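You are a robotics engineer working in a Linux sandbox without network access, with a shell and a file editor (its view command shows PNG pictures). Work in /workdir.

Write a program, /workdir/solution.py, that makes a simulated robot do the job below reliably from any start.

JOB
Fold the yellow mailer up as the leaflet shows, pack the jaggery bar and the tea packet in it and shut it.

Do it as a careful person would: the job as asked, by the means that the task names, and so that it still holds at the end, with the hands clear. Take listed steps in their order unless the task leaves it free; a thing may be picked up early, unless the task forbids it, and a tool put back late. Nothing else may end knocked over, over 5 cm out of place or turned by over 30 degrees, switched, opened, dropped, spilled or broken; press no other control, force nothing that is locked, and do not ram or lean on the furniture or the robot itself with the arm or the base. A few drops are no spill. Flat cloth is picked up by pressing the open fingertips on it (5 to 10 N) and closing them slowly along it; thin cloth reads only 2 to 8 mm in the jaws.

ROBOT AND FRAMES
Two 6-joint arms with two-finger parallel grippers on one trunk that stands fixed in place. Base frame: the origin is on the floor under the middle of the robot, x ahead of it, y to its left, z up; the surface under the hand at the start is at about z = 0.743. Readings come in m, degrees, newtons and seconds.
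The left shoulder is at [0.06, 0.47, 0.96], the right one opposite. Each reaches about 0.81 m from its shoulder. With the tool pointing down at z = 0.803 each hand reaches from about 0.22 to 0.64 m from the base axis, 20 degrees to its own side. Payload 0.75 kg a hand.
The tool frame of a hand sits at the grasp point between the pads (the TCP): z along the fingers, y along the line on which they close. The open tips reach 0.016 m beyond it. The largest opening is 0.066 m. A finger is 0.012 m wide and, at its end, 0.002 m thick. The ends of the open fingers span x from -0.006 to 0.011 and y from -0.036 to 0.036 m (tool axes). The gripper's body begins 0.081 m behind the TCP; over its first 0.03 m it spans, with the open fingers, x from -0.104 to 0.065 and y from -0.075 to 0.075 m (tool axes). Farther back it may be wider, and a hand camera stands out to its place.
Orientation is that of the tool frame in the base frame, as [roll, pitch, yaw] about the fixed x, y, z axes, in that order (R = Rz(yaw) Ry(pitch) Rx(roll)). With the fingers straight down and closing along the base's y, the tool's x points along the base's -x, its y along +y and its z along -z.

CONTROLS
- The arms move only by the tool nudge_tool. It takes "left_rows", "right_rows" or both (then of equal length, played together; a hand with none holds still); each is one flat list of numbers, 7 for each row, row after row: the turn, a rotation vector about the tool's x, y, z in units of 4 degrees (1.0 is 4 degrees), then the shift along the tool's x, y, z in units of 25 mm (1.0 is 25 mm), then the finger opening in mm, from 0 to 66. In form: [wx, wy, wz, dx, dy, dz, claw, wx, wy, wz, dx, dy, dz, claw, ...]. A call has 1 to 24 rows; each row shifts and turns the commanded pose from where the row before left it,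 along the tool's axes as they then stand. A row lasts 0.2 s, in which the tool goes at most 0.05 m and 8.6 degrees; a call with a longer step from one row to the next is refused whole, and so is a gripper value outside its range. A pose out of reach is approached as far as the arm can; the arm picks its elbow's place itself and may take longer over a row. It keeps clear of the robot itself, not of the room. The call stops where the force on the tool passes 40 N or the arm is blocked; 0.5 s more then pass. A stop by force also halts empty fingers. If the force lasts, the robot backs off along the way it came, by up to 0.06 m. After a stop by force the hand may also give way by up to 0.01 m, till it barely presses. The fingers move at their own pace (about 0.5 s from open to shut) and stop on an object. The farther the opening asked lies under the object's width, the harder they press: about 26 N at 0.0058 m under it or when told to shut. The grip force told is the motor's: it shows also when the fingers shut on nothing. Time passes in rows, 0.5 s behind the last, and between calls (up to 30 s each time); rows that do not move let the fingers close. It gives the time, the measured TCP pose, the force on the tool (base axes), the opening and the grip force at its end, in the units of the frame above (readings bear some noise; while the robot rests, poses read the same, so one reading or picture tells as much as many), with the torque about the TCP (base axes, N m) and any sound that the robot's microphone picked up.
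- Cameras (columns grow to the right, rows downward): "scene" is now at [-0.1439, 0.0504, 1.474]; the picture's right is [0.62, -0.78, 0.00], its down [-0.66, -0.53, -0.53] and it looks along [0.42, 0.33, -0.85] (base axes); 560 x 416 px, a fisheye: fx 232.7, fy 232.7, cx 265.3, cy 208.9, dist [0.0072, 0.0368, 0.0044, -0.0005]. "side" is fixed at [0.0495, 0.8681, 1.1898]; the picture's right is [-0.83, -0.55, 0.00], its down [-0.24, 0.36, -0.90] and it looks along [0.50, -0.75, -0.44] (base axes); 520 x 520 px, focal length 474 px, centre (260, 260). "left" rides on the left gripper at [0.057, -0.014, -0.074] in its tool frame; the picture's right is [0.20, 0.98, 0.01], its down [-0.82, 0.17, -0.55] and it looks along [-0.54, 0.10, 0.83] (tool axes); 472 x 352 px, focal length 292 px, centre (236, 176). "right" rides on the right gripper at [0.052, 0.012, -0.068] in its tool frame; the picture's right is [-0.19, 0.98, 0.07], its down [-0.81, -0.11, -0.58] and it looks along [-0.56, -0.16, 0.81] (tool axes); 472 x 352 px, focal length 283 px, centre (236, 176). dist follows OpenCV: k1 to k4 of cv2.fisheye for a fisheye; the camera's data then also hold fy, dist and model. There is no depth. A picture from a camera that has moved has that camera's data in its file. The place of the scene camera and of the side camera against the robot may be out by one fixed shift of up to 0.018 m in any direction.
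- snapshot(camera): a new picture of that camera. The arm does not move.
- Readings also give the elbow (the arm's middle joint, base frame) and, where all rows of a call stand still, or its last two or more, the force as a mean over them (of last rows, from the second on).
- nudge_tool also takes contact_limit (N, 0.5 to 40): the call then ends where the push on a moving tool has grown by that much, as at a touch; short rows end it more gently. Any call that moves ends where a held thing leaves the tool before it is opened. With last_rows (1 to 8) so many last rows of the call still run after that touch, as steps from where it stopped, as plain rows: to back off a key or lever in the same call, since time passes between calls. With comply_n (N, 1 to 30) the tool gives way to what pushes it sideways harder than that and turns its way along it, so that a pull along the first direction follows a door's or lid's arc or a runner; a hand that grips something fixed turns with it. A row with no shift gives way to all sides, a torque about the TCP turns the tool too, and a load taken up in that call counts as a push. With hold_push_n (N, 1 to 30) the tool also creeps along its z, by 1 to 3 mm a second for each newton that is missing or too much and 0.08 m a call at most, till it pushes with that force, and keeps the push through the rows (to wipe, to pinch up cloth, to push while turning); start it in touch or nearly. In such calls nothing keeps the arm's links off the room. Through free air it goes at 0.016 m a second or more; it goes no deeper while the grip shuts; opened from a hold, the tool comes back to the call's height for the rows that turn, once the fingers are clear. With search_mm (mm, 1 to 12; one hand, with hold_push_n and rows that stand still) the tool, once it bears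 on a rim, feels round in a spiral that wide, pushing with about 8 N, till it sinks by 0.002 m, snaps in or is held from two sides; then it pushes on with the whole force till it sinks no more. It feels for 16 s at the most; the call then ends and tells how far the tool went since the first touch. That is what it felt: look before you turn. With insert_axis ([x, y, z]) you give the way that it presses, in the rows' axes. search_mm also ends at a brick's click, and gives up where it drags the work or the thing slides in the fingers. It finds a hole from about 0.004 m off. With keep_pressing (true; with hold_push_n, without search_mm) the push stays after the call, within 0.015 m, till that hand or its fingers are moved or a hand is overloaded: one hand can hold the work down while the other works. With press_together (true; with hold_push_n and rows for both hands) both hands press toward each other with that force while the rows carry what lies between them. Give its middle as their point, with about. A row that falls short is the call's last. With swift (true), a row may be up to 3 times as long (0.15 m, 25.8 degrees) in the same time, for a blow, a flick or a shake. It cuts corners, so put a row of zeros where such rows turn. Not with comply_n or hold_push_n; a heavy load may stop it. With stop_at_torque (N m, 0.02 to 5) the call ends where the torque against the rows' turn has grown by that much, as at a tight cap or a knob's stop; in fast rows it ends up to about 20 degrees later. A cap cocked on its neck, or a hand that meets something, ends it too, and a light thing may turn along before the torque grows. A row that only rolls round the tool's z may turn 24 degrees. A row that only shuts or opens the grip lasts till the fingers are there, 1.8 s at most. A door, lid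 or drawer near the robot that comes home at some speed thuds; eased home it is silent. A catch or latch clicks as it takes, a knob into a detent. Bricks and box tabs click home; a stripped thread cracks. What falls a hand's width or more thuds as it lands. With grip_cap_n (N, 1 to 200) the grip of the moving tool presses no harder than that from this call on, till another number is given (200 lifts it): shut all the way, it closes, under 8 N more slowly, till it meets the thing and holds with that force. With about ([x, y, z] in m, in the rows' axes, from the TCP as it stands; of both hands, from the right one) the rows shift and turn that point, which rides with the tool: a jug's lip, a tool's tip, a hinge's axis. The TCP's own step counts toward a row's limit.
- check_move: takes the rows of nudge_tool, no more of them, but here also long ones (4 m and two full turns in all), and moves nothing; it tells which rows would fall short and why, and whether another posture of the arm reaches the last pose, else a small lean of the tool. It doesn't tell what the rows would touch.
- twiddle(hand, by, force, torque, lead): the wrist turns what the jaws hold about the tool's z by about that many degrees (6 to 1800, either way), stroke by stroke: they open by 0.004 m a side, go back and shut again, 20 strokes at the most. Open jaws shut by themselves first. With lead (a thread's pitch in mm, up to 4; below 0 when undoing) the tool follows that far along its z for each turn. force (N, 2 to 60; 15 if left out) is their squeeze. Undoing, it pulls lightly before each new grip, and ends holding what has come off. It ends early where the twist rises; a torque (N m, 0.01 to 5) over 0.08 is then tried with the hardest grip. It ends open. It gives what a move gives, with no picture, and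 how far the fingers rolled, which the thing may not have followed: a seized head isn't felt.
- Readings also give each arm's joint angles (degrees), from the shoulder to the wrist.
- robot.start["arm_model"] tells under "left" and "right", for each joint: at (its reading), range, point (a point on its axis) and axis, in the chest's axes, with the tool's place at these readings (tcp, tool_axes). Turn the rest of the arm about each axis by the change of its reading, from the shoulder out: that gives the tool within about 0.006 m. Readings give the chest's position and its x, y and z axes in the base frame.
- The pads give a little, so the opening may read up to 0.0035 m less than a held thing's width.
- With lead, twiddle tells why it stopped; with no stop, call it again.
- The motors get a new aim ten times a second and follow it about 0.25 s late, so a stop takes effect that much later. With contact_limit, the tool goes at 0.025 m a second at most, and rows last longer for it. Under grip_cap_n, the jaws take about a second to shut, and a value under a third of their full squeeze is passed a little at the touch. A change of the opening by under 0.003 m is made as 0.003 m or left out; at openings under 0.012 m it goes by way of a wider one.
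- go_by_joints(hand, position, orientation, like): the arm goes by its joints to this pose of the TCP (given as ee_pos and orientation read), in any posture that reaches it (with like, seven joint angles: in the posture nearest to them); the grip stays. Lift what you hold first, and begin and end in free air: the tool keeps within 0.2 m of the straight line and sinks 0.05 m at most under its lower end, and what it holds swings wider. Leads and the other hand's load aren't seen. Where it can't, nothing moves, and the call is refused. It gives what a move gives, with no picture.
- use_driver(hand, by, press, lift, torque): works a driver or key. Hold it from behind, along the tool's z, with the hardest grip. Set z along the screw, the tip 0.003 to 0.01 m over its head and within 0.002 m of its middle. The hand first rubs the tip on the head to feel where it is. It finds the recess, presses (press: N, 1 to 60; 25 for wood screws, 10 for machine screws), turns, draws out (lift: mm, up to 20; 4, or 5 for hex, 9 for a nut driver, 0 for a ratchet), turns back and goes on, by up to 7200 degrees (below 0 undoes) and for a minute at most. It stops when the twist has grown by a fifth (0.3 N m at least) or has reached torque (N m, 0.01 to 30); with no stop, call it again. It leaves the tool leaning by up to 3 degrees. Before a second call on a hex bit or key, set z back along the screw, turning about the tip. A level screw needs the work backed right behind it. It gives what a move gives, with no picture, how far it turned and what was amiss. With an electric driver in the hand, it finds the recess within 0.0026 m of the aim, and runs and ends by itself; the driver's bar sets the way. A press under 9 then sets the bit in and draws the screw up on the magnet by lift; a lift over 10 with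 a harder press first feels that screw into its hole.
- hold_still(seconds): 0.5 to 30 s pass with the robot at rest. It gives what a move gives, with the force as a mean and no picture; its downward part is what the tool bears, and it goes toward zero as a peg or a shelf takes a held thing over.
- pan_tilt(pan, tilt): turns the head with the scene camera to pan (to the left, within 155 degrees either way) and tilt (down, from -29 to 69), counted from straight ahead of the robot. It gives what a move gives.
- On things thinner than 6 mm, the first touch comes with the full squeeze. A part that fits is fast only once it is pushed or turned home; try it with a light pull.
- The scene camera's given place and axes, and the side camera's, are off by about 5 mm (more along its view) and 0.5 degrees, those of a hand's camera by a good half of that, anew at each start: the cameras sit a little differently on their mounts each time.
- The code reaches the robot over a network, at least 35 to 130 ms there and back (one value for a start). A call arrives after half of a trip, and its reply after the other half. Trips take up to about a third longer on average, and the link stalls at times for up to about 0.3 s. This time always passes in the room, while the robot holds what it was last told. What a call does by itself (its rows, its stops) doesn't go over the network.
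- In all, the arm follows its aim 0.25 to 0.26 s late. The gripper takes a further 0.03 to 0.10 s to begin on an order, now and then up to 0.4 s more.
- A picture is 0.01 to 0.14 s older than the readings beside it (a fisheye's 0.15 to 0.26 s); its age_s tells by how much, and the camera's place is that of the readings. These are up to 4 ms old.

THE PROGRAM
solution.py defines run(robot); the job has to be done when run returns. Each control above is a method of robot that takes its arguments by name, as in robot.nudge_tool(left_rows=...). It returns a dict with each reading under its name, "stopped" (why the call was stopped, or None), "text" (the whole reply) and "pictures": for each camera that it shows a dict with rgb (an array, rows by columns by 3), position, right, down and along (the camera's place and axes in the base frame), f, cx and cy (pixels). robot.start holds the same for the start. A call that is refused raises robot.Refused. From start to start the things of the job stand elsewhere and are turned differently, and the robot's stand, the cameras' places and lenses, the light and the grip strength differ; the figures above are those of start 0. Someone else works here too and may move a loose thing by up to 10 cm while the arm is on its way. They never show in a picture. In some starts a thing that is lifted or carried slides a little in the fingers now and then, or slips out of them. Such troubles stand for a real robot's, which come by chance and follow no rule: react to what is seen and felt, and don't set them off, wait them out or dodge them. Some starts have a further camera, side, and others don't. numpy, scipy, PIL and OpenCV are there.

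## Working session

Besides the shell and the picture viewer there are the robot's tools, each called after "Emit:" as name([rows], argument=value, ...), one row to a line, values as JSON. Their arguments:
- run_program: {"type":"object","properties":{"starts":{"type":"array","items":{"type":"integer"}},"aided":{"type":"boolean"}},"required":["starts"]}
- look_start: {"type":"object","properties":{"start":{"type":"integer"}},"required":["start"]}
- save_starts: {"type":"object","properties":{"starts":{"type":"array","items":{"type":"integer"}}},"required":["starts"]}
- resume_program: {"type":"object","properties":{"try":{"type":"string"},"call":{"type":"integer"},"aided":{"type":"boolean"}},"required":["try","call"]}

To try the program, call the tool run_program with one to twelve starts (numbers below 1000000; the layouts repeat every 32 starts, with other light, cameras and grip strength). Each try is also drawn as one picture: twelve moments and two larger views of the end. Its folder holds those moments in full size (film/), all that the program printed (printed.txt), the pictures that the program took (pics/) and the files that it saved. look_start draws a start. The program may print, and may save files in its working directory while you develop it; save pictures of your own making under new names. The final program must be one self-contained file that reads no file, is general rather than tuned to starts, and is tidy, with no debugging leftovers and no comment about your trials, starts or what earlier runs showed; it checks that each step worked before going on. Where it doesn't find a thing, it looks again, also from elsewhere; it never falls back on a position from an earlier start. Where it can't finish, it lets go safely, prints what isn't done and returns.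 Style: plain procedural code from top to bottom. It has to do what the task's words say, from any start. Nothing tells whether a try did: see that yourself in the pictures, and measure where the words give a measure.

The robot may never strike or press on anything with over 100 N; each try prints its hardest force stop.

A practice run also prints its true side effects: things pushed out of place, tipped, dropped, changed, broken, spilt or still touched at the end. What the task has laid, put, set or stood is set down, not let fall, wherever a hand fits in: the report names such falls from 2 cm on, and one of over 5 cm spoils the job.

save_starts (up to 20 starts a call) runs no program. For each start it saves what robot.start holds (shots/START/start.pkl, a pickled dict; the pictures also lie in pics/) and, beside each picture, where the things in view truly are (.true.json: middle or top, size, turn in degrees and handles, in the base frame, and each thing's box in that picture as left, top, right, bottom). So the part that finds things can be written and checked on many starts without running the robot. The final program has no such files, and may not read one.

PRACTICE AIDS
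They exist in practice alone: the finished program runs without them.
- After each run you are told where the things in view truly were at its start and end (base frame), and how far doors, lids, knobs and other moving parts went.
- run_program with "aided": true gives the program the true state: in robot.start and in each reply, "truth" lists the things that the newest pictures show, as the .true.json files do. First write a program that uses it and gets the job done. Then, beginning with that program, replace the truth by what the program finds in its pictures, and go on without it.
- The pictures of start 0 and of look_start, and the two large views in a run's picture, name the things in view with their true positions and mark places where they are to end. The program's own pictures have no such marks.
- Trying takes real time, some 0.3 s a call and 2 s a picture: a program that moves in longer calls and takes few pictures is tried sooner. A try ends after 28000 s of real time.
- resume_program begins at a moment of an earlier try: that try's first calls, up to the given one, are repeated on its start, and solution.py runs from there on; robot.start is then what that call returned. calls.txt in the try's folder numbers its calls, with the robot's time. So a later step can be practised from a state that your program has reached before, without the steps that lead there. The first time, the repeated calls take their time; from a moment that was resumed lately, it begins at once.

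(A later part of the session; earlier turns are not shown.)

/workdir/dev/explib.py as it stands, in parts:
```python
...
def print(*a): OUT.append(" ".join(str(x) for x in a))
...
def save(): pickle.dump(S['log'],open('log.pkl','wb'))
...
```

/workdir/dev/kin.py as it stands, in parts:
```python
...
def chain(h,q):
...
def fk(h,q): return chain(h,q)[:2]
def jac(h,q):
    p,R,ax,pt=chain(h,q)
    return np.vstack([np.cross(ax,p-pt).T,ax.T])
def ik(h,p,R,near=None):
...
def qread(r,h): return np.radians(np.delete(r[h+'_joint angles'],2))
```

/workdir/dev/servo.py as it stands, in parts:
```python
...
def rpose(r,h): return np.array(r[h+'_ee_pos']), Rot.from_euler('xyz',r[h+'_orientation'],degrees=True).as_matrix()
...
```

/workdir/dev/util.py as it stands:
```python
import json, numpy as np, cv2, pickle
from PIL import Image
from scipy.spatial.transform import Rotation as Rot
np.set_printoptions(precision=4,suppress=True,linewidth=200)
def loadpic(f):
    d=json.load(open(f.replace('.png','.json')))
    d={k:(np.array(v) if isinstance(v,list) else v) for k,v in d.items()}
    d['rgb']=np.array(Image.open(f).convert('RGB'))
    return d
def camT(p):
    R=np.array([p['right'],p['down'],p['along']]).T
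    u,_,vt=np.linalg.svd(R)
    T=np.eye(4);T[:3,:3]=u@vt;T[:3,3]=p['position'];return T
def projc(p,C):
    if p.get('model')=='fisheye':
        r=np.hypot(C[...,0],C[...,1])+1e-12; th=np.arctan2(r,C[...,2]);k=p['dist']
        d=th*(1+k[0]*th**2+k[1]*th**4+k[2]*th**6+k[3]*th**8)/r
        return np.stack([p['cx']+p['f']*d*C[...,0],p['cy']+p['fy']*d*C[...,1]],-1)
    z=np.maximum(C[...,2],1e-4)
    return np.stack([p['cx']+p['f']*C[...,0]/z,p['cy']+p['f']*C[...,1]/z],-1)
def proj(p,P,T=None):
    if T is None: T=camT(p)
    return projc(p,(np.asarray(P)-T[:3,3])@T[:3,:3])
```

View /workdir/dev/m.png

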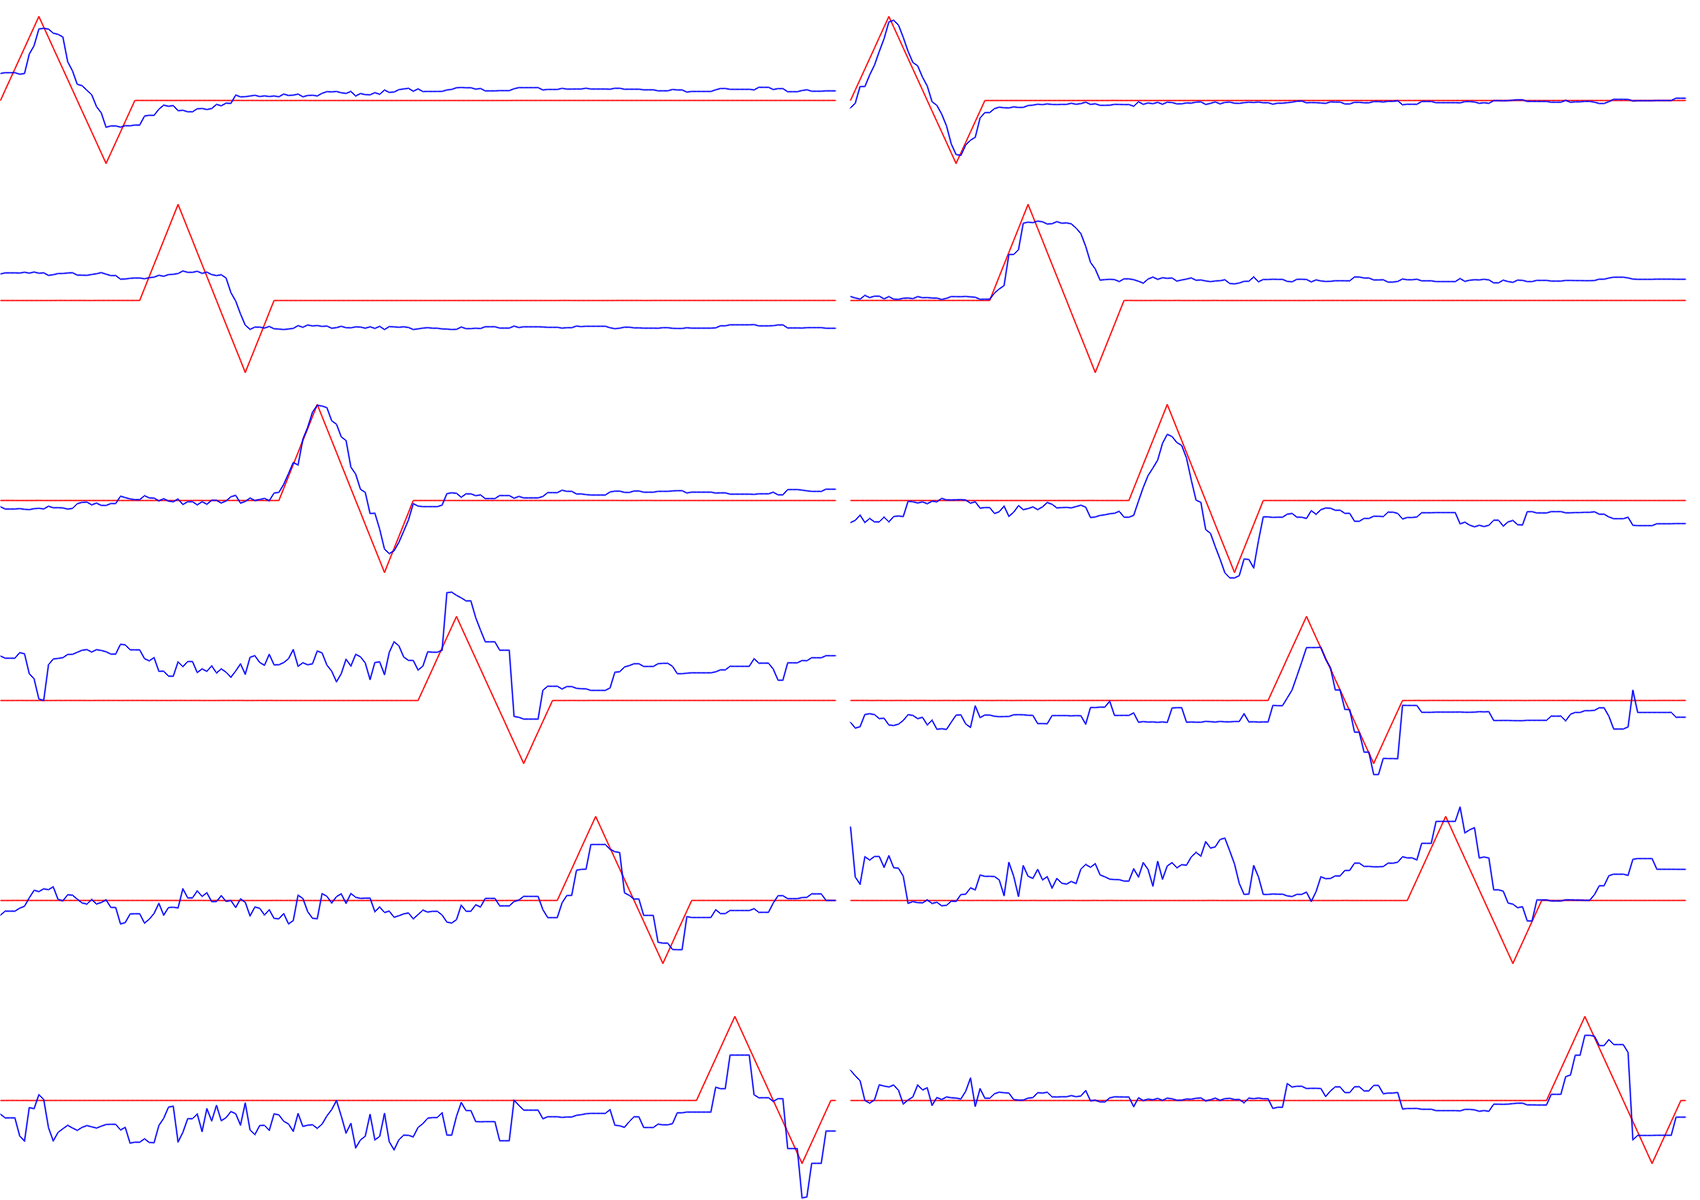

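```bash
cd /workdir/dev
cat > flat.py <<'E'
from util import *
from scipy.optimize import least_squares
from scipy.ndimage import map_coordinates, gaussian_filter
import glob
half=[(-124,10.5),(-124,90),(-121.5,90),(-119,120),(-105,144.5),(-65,144.5),(-61.5,141),None,(-59,146),(-59,158.3),(-55.5,158.3),(-53,228.5),(-41.5,228.5),(-39.5,231),(-21.5,231),(-19.5,228.5),(19.5,228.5),(21.5,231),(39.5,231),(41.5,228.5),(53,228.5),(55.5,158.3),(59,158.3),(59,146),None,(61.5,141),(65,144.5),(105,144.5),(119,120),(120.5,100),None,(131,100),(137,109),(152,124),(175.5,140),(213,140),(233,84.5),None,(241,79),(278,79),(292,73),(298,59),(298,0)]
def samples(step=4):
    P=[];N=[]
    for a,b in zip(half,half[1:]):
        if a is None or b is None: continue
        a,b=np.array(a,float),np.array(b,float);l=np.linalg.norm(b-a)
        if l<5: continue
        t=(b-a)/l;n=np.array([-t[1],t[0]]);k=int(l/step)
        for s in(np.arange(k)+.5)/k:
            for m in(1,-1): P.append((a+(b-a)*s)*[1,m]);N.append(n*[1,m])
    return np.c_[P,np.zeros(len(P))]/1000,np.c_[N,np.zeros(len(P))]
def yellow(rgb):
    a=rgb.astype(np.float32)
    return gaussian_filter(a[...,0]-a[...,2],.7), gaussian_filter(a,(1,1,0))
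def search(p,Y,A,uv,nn,rng):
    s=np.arange(-rng-3,rng+3.01,.5)
    pts=uv[:,None]+nn[:,None]*s[None,:,None]-.5
    ok=(pts[...,0].min(1)>1)&(pts[...,1].min(1)>1)&(pts[...,0].max(1)<Y.shape[1]-2)&(pts[...,1].max(1)<Y.shape[0]-2)
    v=map_coordinates(Y,[pts[...,1],pts[...,0]],order=1)
    g=v[:,:-4]-v[:,4:];g=g[:,4:-4];ss=s[6:-6]
    k=np.clip(g.argmax(1),1,len(ss)-2);i=np.arange(len(k))
    a,b,c=g[i,k-1],g[i,k],g[i,k+1]
    d=ss[k]+.25*np.clip((a-c)/np.minimum(a-2*b+c,-1e-6),-1,1)
    e=uv+nn*d[:,None]
    o=e+nn*4-.5
    out=np.stack([map_coordinates(A[...,c],[o[:,1],o[:,0]],order=1) for c in range(3)],1)
    ok&=(b>15)&(out[:,1]>out[:,0]*1.02)
    return e,ok
def mv(T,x):
    D=np.eye(4);D[:3,:3]=Rot.from_rotvec(x[3:6]).as_matrix();D[:3,3]=x[:3];return T@D
def pj(p,P,T,k=(0,0,0,0)):
    uv=proj(p,P,T);c=np.array([p['cx'],p['cy']]);d=(uv-c)/p['f']
    return c+k[2:4]+d*p['f']*(1+k[1]+k[0]*np.minimum((d*d).sum(-1,keepdims=True),2))
def fit(p,T,P,N,k=np.zeros(4),rngs=(25,14,7,4,3)):
    Y,A=yellow(p['rgb']);T0=T;x=np.zeros(6)
    for rng in rngs:
        T=mv(T0,x)
        uv=pj(p,P,T,k);t=pj(p,P+np.cross([0,0,1],N)*.001,T,k)-uv;nn=np.c_[-t[:,1],t[:,0]];nn/=np.linalg.norm(nn,axis=1)[:,None]+1e-9
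        nn*=np.sign((nn*(pj(p,P+N*.001,T,k)-uv)).sum(1))[:,None]
        e,ok=search(p,Y,A,uv,nn,rng)
        f=lambda x:np.r_[((pj(p,P[ok],mv(T0,x),k)-e[ok])*nn[ok]).sum(1),x[:3]/.01*rng/10,x[3:]/.06*rng/10]
        s=least_squares(f,x,loss='cauchy',f_scale=rng/6);x=s.x
    return mv(T0,x),e,nn,ok,s.fun[:-6]
def mframe(r):
    T={t['name']:t for t in r['truth']}
    loc={'':(0,0),' back wall':(91.6,0),' front wall':(-91.2,0),' lid':(181.5,0)}
    for s,m in(('left',1),('right',-1)):
        for n,(a,b) in {'back ear':(90.2,116.2),'front ear':(-90.2,116.2),'inner wall':(0,197.2),'outer wall':(0,126),'wall top':(0,161.8),'lid wing':(182,106.2)}.items(): loc[f' {s} {n}']=(a,m*b)
    A=np.array([complex(*loc[k]) for k in loc if 'yellow mailer'+k in T])/1000;B=np.array([complex(*T['yellow mailer'+k]['centre'][:2]) for k in loc if 'yellow mailer'+k in T])
    a=np.angle(((B-B.mean())*np.conj(A-A.mean())).sum());c=B.mean()-A.mean()*np.exp(1j*a)
    M=np.eye(4);M[:3,:3]=Rot.from_euler('z',a).as_matrix();M[:3,3]=c.real,c.imag,(np.sum(T['yellow mailer']['foot_top_z'])+T['yellow mailer']['centre'][2])/3+.0015
    return M
if __name__=='__main__':
    P,N=samples();D=[]
    for run in('009_start1','009_start3'):
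        L=pickle.load(open(f'../runs/{run}/log.pkl','rb'));M=mframe(L[0])
        for i,r in enumerate(L):
            if r['tag']!='snap': continue
            (h,p),=r['pictures'].items()
            if h=='scene': continue
            T0=np.linalg.inv(M)@camT(p)
            T,e,nn,ok,res=fit(p,T0,P,N)
            D.append(dict(run=run,h=h,p=p,T0=T0,T=T,M=M,r=L[i-1],n=ok.sum(),med=np.median(np.abs(res))))
    print([(int(d['n']),round(float(d['med']),2)) for d in D])
    pickle.dump(D,open('cal.pkl','wb'))
E
python3 flat.py; cat > flat2.py <<'E'
from flat import *
D=[d for d in pickle.load(open('cal.pkl','rb')) if d['n']>60 and d['med']<.6]
s=4
ys,xs=np.meshgrid(np.arange(240,-10,-1/s),np.arange(310,-130,-1/s))
ims=[]
for d in D[::2]:
  for m in(1,-1):
    P=np.stack([xs,ys*m,0*xs],-1)/1000
    uv=proj(d['p'],P,d['T']).astype(np.float32)-.5
    a=d['p']['rgb'].astype(np.float32);y=a[...,0]-a[...,2]
    good=(y>35)|(a[...,1]>a[...,0]*1.04)
    good=cv2.erode(cv2.morphologyEx(cv2.medianBlur(good.astype(np.uint8),5),cv2.MORPH_CLOSE,np.ones((9,9))),np.ones((7,7)))
    w=cv2.remap(good.astype(np.float32),uv[...,0],uv[...,1],cv2.INTER_NEAREST)/np.linalg.norm(P-d['T'][:3,3],axis=-1)**4
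    im=cv2.remap(a,uv[...,0],uv[...,1],cv2.INTER_LINEAR)
    if not ims: ims=[0,1e-9]
    ims[0]+=im*w[...,None];ims[1]+=w
im=ims[0]/ims[1][...,None]
y=im[...,0]-im[...,2];th=(np.percentile(y,80)+np.percentile(y,15))/2
cs,_=cv2.findContours((y>th).astype(np.uint8),cv2.RETR_LIST,cv2.CHAIN_APPROX_NONE)
for c in cs:
    if len(c)>60:
        c=cv2.approxPolyDP(c,1.8,True)[:,0];print([(round(float(310-v/s),1),round(float(240-u/s),1)) for u,v in c])
Image.fromarray(((im/255)**.7*255).astype(np.uint8)).rotate(90,expand=True).resize((1320,750)).save('m.png')
E
python3 flat2.py
```

```text
[(258, 0.3), (141, 0.15), (218, 0.28), (251, 0.27), (175, 0.22), (148, 0.3), (99, 0.35), (195, 0.19), (214, 0.38), (251, 0.22), (205, 0.29), (178, 0.28), (156, 0.18), (216, 0.3), (226, 0.27), (102, 0.29), (165, 0.3), (121, 0.2), (155, 0.28), (120, 0.12), (136, 0.3), (147, 0.29), (71, 0.17), (171, 0.32), (48, 0.09), (99, 0.12), (198, 0.24), (197, 0.35), (71, 0.09), (116, 0.14), (204, 0.24), (142, 0.25), (166, 0.25), (142, 0.33), (136, 0.27), (91, 0.16), (177, 0.45), (146, 0.25), (129, 0.2), (99, 0.23), (75, 0.22), (283, 0.26), (116, 0.24), (202, 0.26), (56, 0.22), (70, 0.17), (145, 0.27), (146, 0.26), (12, 0.06), (147, 0.31), (218, 0.24), (57, 0.12), (115, 0.26), (75, 0.27), (184, 0.33), (105, 0.23), (129, 0.26), (224, 0.31), (72, 0.07), (92, 0.21), (28, 0.15), (66, 0.16), (95, 0.29), (70, 0.17), (124, 0.21), (85, 0.22), (183, 0.41), (95, 0.26), (183, 0.32), (129, 0.38), (123, 0.28), (138, 0.24), (186, 0.17), (211, 0.38), (90, 0.19), (182, 0.35), (223, 0.27), (187, 0.27), (98, 0.34), (153, 0.29), (107, 0.24), (166, 0.29), (133, 0.36), (146, 0.2), (272, 0.26), (142, 0.27), (157, 0.17), (142, 0.19), (277, 0.37), (203, 0.28), (280, 0.3), (146, 0.33), (135, 0.3), (129, 0.17), (171, 0.14), (162, 0.27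)]
[(-20.0, 87.0), (-20.2, 85.8), (-21.8, 84.5), (-43.2, 84.0), (-44.5, 85.2), (-44.2, 88.0), (-43.2, 88.8), (-21.5, 88.5)]
[(42.0, 86.5), (41.0, 84.5), (39.0, 84.0), (19.2, 84.0), (18.0, 85.5), (18.5, 87.2), (19.8, 88.2), (39.8, 88.5), (41.5, 88.0)]
[(60.5, 99.0), (60.8, 92.2), (59.2, 91.2), (58.5, 94.5)]
[(298.5, 57.0), (297.0, 63.8), (295.2, 67.2), (289.8, 73.2), (283.8, 76.8), (274.2, 78.5), (241.0, 78.2), (238.8, 80.0), (237.5, 83.0), (231.5, 84.2), (230.5, 85.2), (230.2, 89.2), (224.0, 107.5), (215.0, 130.5), (214.5, 133.2), (212.8, 137.5), (211.2, 138.8), (175.0, 138.5), (164.2, 132.2), (148.0, 120.2), (137.8, 110.0), (130.5, 99.5), (127.2, 92.0), (125.8, 84.2), (125.0, 83.5), (123.8, 84.2), (123.0, 89.5), (120.8, 92.8), (118.8, 120.2), (106.2, 142.8), (104.2, 144.8), (66.2, 144.8), (64.8, 144.2), (61.2, 140.2), (60.5, 110.5), (59.2, 157.5), (58.2, 159.0), (56.0, 159.2), (55.0, 161.2), (55.0, 172.2), (52.2, 227.8), (51.8, 228.2), (42.0, 228.5), (39.2, 231.2), (37.2, 231.0), (37.8, 230.2), (36.8, 229.8), (22.5, 229.8), (21.8, 230.2), (22.2, 230.8), (31.2, 231.0), (20.8, 231.0), (18.0, 228.2), (-17.8, 227.2), (-19.8, 227.2), (-24.0, 230.2), (-26.8, 230.2), (-35.5, 228.5), (-40.0, 229.0), (-44.0, 228.0), (-50.0, 228.0), (-51.8, 227.5), (-53.0, 225.8), (-53.8, 218.2), (-53.8, 212.0), (-53.0, 211.5), (-54.2, 195.0), (-54.2, 183.2), (-55.5, 172.0), (-54.5, 163.0), (-56.0, 159.2), (-58.5, 157.2), (-58.8, 156.2), (-59.0, 156.8), (-60.2, 149.5), (-59.8, 148.8), (-60.8, 138.2), (-60.8, 99.2), (-59.0, 94.5), (-59.5, 91.0), (-60.2, 90.2), (-63.0, 90.0), (-63.5, 91.2), (-62.8, 104.5), (-63.0, 140.2), (-66.5, 142.8), (-73.2, 143.0), (-73.5, 143.8), (-80.8, 142.8), (-91.0, 143.2), (-94.5, 142.2), (-98.2, 142.2), (-100.8, 140.2), (-101.2, 141.0), (-103.8, 139.5), (-101.8, 139.0),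 (-103.8, 137.2), (-103.5, 136.0), (-104.5, 135.5), (-104.5, 134.8), (-108.5, 134.2), (-109.5, 130.8), (-108.5, 128.5), (-109.0, 127.8), (-113.8, 125.2), (-113.2, 124.5), (-114.0, 123.8), (-114.5, 121.0), (-117.5, 118.2), (-119.0, 104.0), (-118.8, 98.8), (-118.2, 98.5), (-118.8, 95.2), (-118.0, 93.8), (-116.2, 96.2), (-116.0, 95.2), (-114.8, 94.5), (-107.0, 93.5), (-105.2, 92.5), (-103.2, 92.8), (-97.0, 90.5), (-94.5, 91.0), (-93.2, 90.5), (-92.0, 91.8), (-92.2, 87.2), (-91.8, 87.0), (-93.8, 86.5), (-93.2, 88.8), (-94.5, 88.0), (-96.8, 88.5), (-99.8, 87.0), (-100.2, 87.8), (-106.2, 86.2), (-110.2, 86.2), (-114.2, 84.8), (-115.2, 85.0), (-119.0, 82.2), (-120.2, 82.2), (-122.0, 84.2), (-122.8, 75.2), (-122.2, 63.8), (-123.0, 55.8), (-123.0, 24.2), (-120.0, 22.8), (-119.8, 20.2), (-120.2, 19.8), (-119.0, 20.5), (-120.0, 15.2), (-114.2, 9.8), (-110.8, 3.0), (-110.8, -3.0), (-114.2, -9.8), (298.0, -9.8), (297.8, 32.0)]
```

View /workdir/dev/m.png

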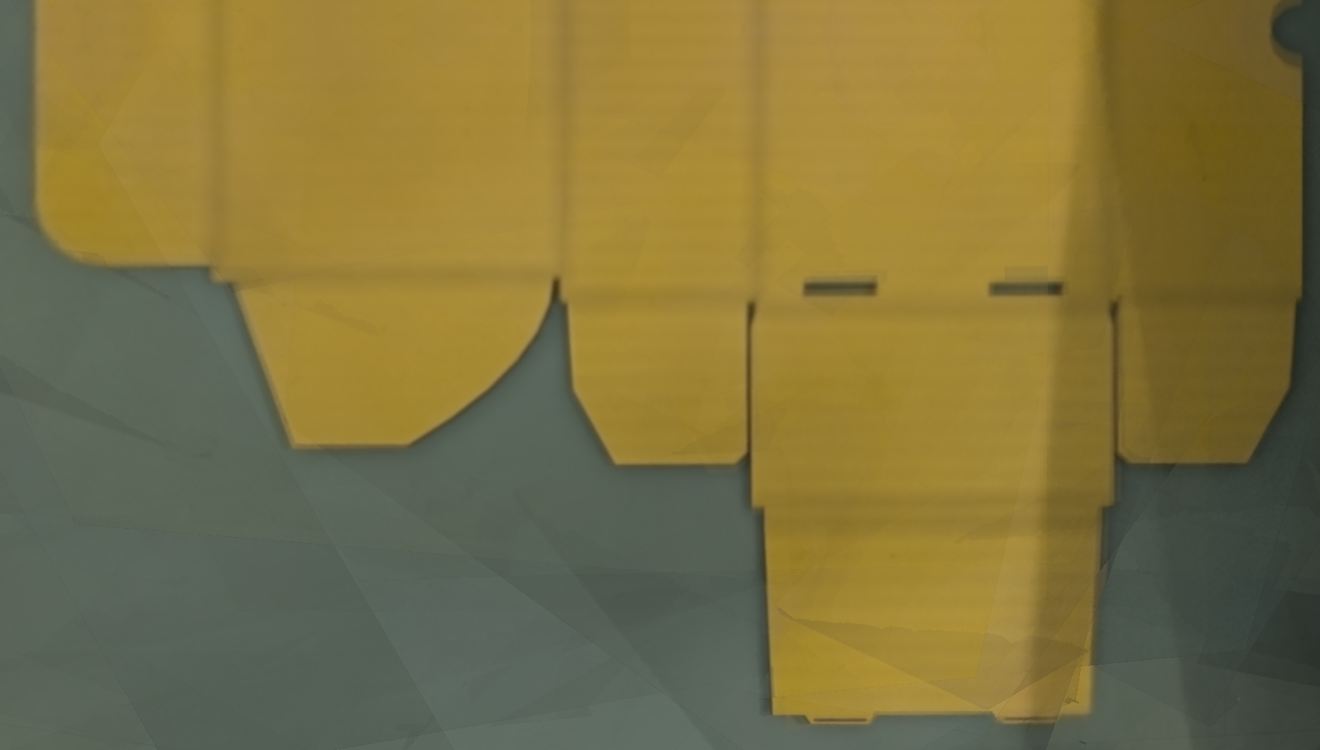

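```bash
cd /workdir/dev && python3 - <<'E'
s=open('flat.py').read()
i=s.index('half=');j=s.index('\n',i)
s=s[:i]+"half=[(-123.3,11),(-123.3,90),(-121.3,91),(-119,120),(-105.3,144.7),(-65,144.7),(-61.3,141),None,(-60,146),(-60,159),(-55.5,159),(-52.8,228.3),(-42.5,228.3),(-40,231.3),(-21.5,231.3),(-19,228.3),(19,228.3),(21.5,231.3),(40,231.3),(42.5,228.3),(52.8,228.3),(55.5,159),(60,159),(60,146),None,(61.3,141),(65,144.7),(105.3,144.7),(119,120),(120.7,100),None,(131,99.5),(138.3,110),(148.5,120.2),(164.7,132.2),(175.5,138.7),(212.8,138.7),(232.2,84.5),None,(241,78.4),(277,78.4),(284.3,76.8),(290.3,73.2),(295.7,67.2),(298.6,57),(298.6,0)]"+s[j:]
open('flat.py','w').write(s)
E
python3 flat.py >/dev/null; cat > cal2.py <<'E'
from flat import *
from kin import *
from servo import rpose
np.set_printoptions(precision=2)
P,N=samples()
DD=[d for d in pickle.load(open('cal.pkl','rb')) if d['n']>60 and d['med']<.6]
def T4(p,R): T=np.eye(4);T[:3,:3]=R;T[:3,3]=p;return T
def grav(h,q):
    p,R,ax,pt=chain(h,q);t=np.zeros(6)
    for c,m,n in(((pt[1]*.3+pt[2]*.7),.8,2),(pt[2]*.5+pt[3]*.5,1.2,3),(p-R[:,2]*.15,.2,5),(p-R[:,2]*.1-R[:,0]*.025,.6,6)):
        t[:n]+=np.einsum('ij,ij->i',np.cross(c-pt,[0,0,-9.81*m]),ax)[:n]
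    return t
for d in DD:
    _,e,nn,ok,res=fit(d['p'],d['T'],P,N,rngs=(3,));g=np.abs(res)<1.2
    d.update(P=P[ok][g],e=e[ok][g],nn=nn[ok][g]);h=d['h']
    d['Tt']=T4(*rpose(d['r'],h));d['q']=ik(h,*rpose(d['r'],h));d['g']=grav(h,d['q']);d['mount']=np.linalg.inv(d['Tt'])@camT(d['p'])
if __name__=='__main__':
 for run in('009_start1','009_start3'):
  for h in('left','right'):
    D=[d for d in DD if d['run']==run and d['h']==h]
    f=lambda x:np.concatenate([((pj(d['p'],d['P'],mv(d['T'],x[4+6*i:10+6*i]),x[:4])-d['e'])*d['nn']).sum(1) for i,d in enumerate(D)])
    s=least_squares(f,np.zeros(4+6*len(D)),x_scale='jac',max_nfev=4);print(run,h,len(D),'lens',s.x[:4]*[100,100,1,1],'rms',s.fun.std())
    E=[]
    for d in D:
        Tt=d['M']@d['T']@np.linalg.inv(d['mount'])
        E.append(np.r_[(Tt[:3,3]-d['Tt'][:3,3])*1000,np.degrees(Rot.from_matrix(d['Tt'][:3,:3].T@Tt[:3,:3]).as_rotvec())])
    print('  tcp err mean',np.mean(E,0),'std',np.std(E,0))
    for name,mask in(('mount',[0]*6+[1]*6+[0]*12),('offs',[1]*12+[0]*12),('flex',[1]*18+[0]*6),('lash',[1]*24)):
        def f(x):
            x=x*mask;out=[]
            for d in D:
                q=d['q']+np.radians(x[:6]+x[12:18]*d['g']+x[18:24]*np.tanh(d['g']/.05))
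                T=np.linalg.inv(d['M'])@mv(T4(*fk(h,q)),np.r_[x[6:9]/1000,np.radians(x[9:12])])@d['mount']
                out.append(((pj(d['p'],d['P'],T)-d['e'])*d['nn']).sum(1))
            return np.concatenate(out+[x*.3])
        s=least_squares(f,np.zeros(24),max_nfev=6);print('  ',name,'rms %.2f'%s.fun.std(),*[s.x[i:i+6] for i in range(0,24,6) if mask[i]])
E
python3 cal2.py
```

```text
009_start1 left 24 lens [-0.15  0.01  0.01  0.01] rms 0.3114763222551765
  tcp err mean [-1.87  2.25 -0.77 -1.21 -0.1   0.36] std [3.42 2.72 1.81 1.1  1.68 0.65]
   mount rms 8.01 [ 1.87  3.76 -1.39 -0.53  0.11  0.17]
   offs rms 0.86 [ 0.35  0.1  -0.2  -1.98  1.17  0.43] [-0.47  0.99 -0.07 -0.28  0.04 -0.43]
   flex rms 0.63 [ 0.39  0.77 -0.5  -2.04  1.26  0.45] [ 0.16  0.8  -1.11 -0.3  -0.03 -0.45] [ 0.   -0.04  0.   -0.44  0.22  0.34]
   lash rms 0.63 [ 0.38  0.35 -0.22 -2.03  1.24  0.45] [ 0.11  0.84 -0.77 -0.3  -0.03 -0.45] [ 0.   -0.04  0.   -0.17  0.35  0.08] [-0.    0.35 -0.22 -0.05 -0.02  0.  ]
009_start1 right 22 lens [-0.15  0.01 -0.06  0.01] rms 0.3243512128284171
  tcp err mean [ 1.13 -3.48  0.97 -1.3  -0.47 -0.62] std [4.46 4.43 3.11 1.7  2.27 0.79]
   mount rms 7.89 [ 1.69  4.29  3.   -0.88 -2.09 -0.79]
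   offs rms 0.72 [-1.53 -0.47  0.29  3.39  1.11 -1.69] [-4.44  0.38  2.26  0.31  0.   -1.73]
   flex rms 0.70 [-1.52 -0.16 -0.11  3.4   1.09 -1.69] [-4.16  0.45  1.43  0.32  0.   -1.72] [-0.   -0.02  0.08 -0.13 -0.12 -1.26]
   lash rms 0.68 [-1.52  0.04 -0.15  3.4   1.12 -1.7 ] [-3.86  0.49  0.59  0.31  0.01 -1.71] [-0.   -0.03  0.11 -0.09 -0.47  0.91] [ 0.    0.04 -0.15 -0.05  0.03 -0.11]
009_start3 left 21 lens [ 0.04 -0.05  0.05  0.04] rms 0.3262603182601949
  tcp err mean [-3.38 -4.4  -8.27 -0.63  0.44  5.64] std [3.34 2.91 3.73 2.39 2.93 1.17]
   mount rms 12.03 [-5.85 -0.46  4.28 -0.67  1.75  5.41]
   offs rms 1.15 [ 1.4  -0.44  0.58 -3.55 -1.07 -1.65] [-3.09 -2.54 10.63  0.12 -0.37  1.64]
   flex rms 0.96 [ 1.42 -0.64  0.51 -3.56 -1.05 -1.65] [-3.   -2.11  9.94  0.22 -0.31  1.65] [-0.    0.02  0.02  0.53 -0.03  1.62]
   lash rms 0.92 [ 1.43 -0.16  0.02 -3.58 -1.14 -1.66] [-2.77 -2.05  8.28  0.25 -0.23  1.65] [-0.    0.    0.13  0.65 -0.28 -7.55] [ 0.   -0.16  0.02 -0.13 -0.03  0.52]
009_start3 right 24 lens [-0.15  0.03 -0.01 -0.  ] rms 0.3085432974575361
  tcp err mean [-2.28  4.35 -2.95  0.47 -0.58  2.23] std [1.88 1.55 1.91 0.69 0.7  0.28]
   mount rms 3.22 [-3.01  4.29  2.08  1.14 -0.41  2.41]
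   offs rms 0.79 [ 0.36 -0.04 -0.03 -0.23 -0.69  1.34] [-2.    1.75  2.54  0.19 -0.19  1.35]
   flex rms 0.74 [ 0.35 -0.53  0.26 -0.22 -0.79  1.33] [-2.49  1.78  4.13  0.23 -0.2   1.32] [ 0.    0.02  0.    0.13 -0.27  0.25]
   lash rms 0.73 [ 0.35 -0.22  0.1  -0.22 -0.8   1.33] [-2.42  1.76  3.91  0.23 -0.18  1.33] [-0.    0.01  0.02  0.14  0.18 -0.19] [-0.   -0.22  0.1  -0.01 -0.07  0.02]
```

```bash
cd /workdir/dev && cat > cal3.py <<'E'
from cal2 import *
for run in('009_start1','009_start3'):
  L=[r for r in pickle.load(open(f'../runs/{run}/log.pkl','rb')) if 'time' in r]
  for h in('left','right'):
    D=[d for d in DD if d['run']==run and d['h']==h]
    for d in D:
        i=[r['time'] for r in L].index(d['r']['time']);d['dir']=np.sign(d['q']-ik(h,*rpose(L[i-2],h)))
        d['qj']=qread(d['r'],h)
    names=['offs','mount','flex','lash','world','dir','gain','sq']
    for use in(['world'],['world','dir'],['world','gain'],['world','flex','lash'],['world','gain','sq'],names):
        mask=np.repeat([n in use+['offs','mount'] for n in names],6)
        def f(x):
            x=x*mask;out=[]
            for d in D:
                q=d['q']+np.radians(x[:6]+x[12:18]*d['g']+x[18:24]*np.tanh(d['g']/.05)+x[30:36]*d['dir']+x[36:42]*np.sin(d['q'])+x[42:48]*np.cos(d['q']))
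                T=np.linalg.inv(mv(d['M'],np.r_[x[24:27]/1000,np.radians(x[27:30])]))@mv(T4(*fk(h,q)),np.r_[x[6:9]/1000,np.radians(x[9:12])])@d['mount']
                out.append(((pj(d['p'],d['P'],T)-d['e'])*d['nn']).sum(1))
            return np.concatenate(out+[x*.5])
        s=least_squares(f,np.zeros(48),max_nfev=6);print('  ',use[1:3],'rms %.2f'%s.fun.std(),*[s.x[i:i+6] for i in range(0,48,6) if mask[i] and len(use)<5 and (len(use)==1 or names[i//6] in use[1:])])
    print()
E
python3 cal3.py
```

```text
   [] rms 0.52 [ 0.26  0.    0.2  -1.89  1.23  0.52] [ 0.59  0.64 -2.03 -0.24 -0.06 -0.52] [-1.31  3.38  0.66  0.12  0.34  0.31]
   ['dir'] rms 0.51 [-0.01 -0.01 -0.   -0.    0.01 -0.03]
   ['gain'] rms 0.51 [ 0.33  0.12 -0.06 -0.1   0.01  0.  ]
   ['flex', 'lash'] rms 0.52 [ 0.   -0.   -0.    0.2   0.05 -0.99] [ 0.    0.07  0.08 -0.04 -0.    0.12]
   ['gain', 'sq'] rms 0.48 [ 1.04  0.03  0.04 -0.1  -0.17 -0.01] [ 0.86  0.05  0.08 -0.1  -0.06  0.09]
   ['mount', 'flex'] rms 0.46

   [] rms 0.54 [-1.61  0.24  0.1   3.46  1.19 -1.58] [-4.39  0.86  0.33  0.21  0.13 -1.58] [-1.05 -0.95 -3.93 -0.46  0.49 -0.41]
   ['dir'] rms 0.52 [ 0.   -0.01 -0.03 -0.   -0.01  0.01]
   ['gain'] rms 0.53 [-0.19 -0.12  0.02  0.06  0.23 -0.04]
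   ['flex', 'lash'] rms 0.53 [-0.   -0.01  0.06 -0.07 -0.51  2.63] [-0.    0.18 -0.08 -0.    0.05 -0.18]
   ['gain', 'sq'] rms 0.52 [ 0.49  0.08  0.05  0.07  0.15 -0.07] [ 0.66  0.33  0.05  0.08 -0.02  0.05]
   ['mount', 'flex'] rms 0.49

   [] rms 0.58 [ 1.44  0.12  0.1  -3.51 -0.89 -1.84] [-2.35 -1.78  7.19  0.2  -0.26  1.84] [-0.12  0.5   0.11 -0.27  0.48 -0.42]
   ['dir'] rms 0.56 [ 0.02 -0.    0.01  0.02  0.02 -0.03]
   ['gain'] rms 0.57 [ 0.1   0.05 -0.04 -0.07  0.1  -0.04]
   ['flex', 'lash'] rms 0.57 [ 0.    0.    0.01  0.06 -0.03 -1.69] [-0.    0.02  0.06 -0.02 -0.02  0.11]
   ['gain', 'sq'] rms 0.55 [ 0.39  0.03 -0.19 -0.09  0.26 -0.03] [0.34 0.19 0.06 0.12 0.17 0.05]
   ['mount', 'flex'] rms 0.51

   [] rms 0.58 [ 0.38  0.35 -0.17 -0.28 -0.77  1.16] [-2.68  0.87  2.8   0.2  -0.09  1.16] [ 0.07 -0.03 -3.11 -0.39  0.22  0.4 ]
   ['dir'] rms 0.57 [-0.01 -0.   -0.02 -0.02  0.01 -0.01]
   ['gain'] rms 0.56 [-0.02 -0.08 -0.01 -0.07  0.3   0.02]
   ['flex', 'lash'] rms 0.57 [ 0.   -0.02  0.03  0.33  0.17  0.15] [ 0.    0.49 -0.23 -0.02 -0.03  0.01]
   ['gain', 'sq'] rms 0.55 [ 0.43 -0.25  0.14 -0.    0.08 -0.01] [ 0.52 -0.22 -0.   -0.07 -0.13 -0.04]
   ['mount', 'flex'] rms 0.53
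```

```bash
cd /workdir/dev
cat > s4.py <<'E'
from servo import *
from scipy.optimize import least_squares
np.set_printoptions(precision=2)
X0={'left':np.array([-1.39,.24,12.12,-179.6,.22,-179.97]),'right':np.array([.88,-1.02,6.15,179.84,.58,179.96])}
for h in('left','right'):
  data=[]
  for run,n in(('004_start1',14),('005_start1',40),('009_start1',400),('010_start1',400)):
    L=[r for r in pickle.load(open(f'../runs/{run}/log.pkl','rb'))[:n] if 'time' in r]
    p0,R0=rpose(L[0],h)
    for r in L[1:]:
        q=ik(h,*rpose(r,h))
        if np.linalg.norm((chain(h,q)[3][3]-chain(h,q)[3][0])[:2])>.25: data.append((q,r['cmd'][h],np.r_[r[h+'_ft_force'],r[h+'_torque']],jac(h,q)))
  def grav(q):
        p,R,ax,pt=chain(h,q);c=p-R[:,2]*.11
        return np.einsum('ij,ij->i',np.cross(c-pt,[0,0,-1]),ax)
  G=[grav(d[0]) for d in data]
  def res(x):
    dR=Rot.from_rotvec(np.radians(x[3:6])).as_matrix();out=[]
    for (q,c,F,J),g in zip(data,G):
        e=ik(h,p0+x[:3]/1000+dR@(c[0]-p0),dR@c[1])-q-np.radians(g*x[12:18])
        Wt=np.diag([1,1,1,x[18],x[18],x[18]])
        A=J.T@Wt
        w=-Wt@np.linalg.solve(A.T@A+x[19]**2*np.eye(6),A.T@(e*x[6:12]*100))
        out.append((w-F)*[1,1,1,10,10,10])
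    return np.r_[np.ravel(out),x[12:18]*.3]
  s=least_squares(res,np.r_[np.zeros(6),2,2,2,.5,.5,.2,np.zeros(6),.05,.05],loss='soft_l1',max_nfev=25);print(h,s.x,s.fun[:-6].reshape(-1,6).std(0))
E
python3 s4.py
```

```text
left [-2.56  0.52 14.52 -1.37 -0.96  0.04  0.47  0.49  2.49  1.6   0.91  1.1  -0.   -3.13 -0.06 -5.05 -3.72 -0.    0.04  0.21] [1.75 1.54 1.75 0.67 0.75 0.49]
right [ 1.47  0.17 -0.45 -0.02 -0.4   0.05  0.05  0.77  1.13  0.43  1.14 -0.    0.   -0.51 -1.05 -0.15  0.29 -0.   -0.    0.  ] [2.13 2.08 2.14 0.95 1.84 0.52]
```

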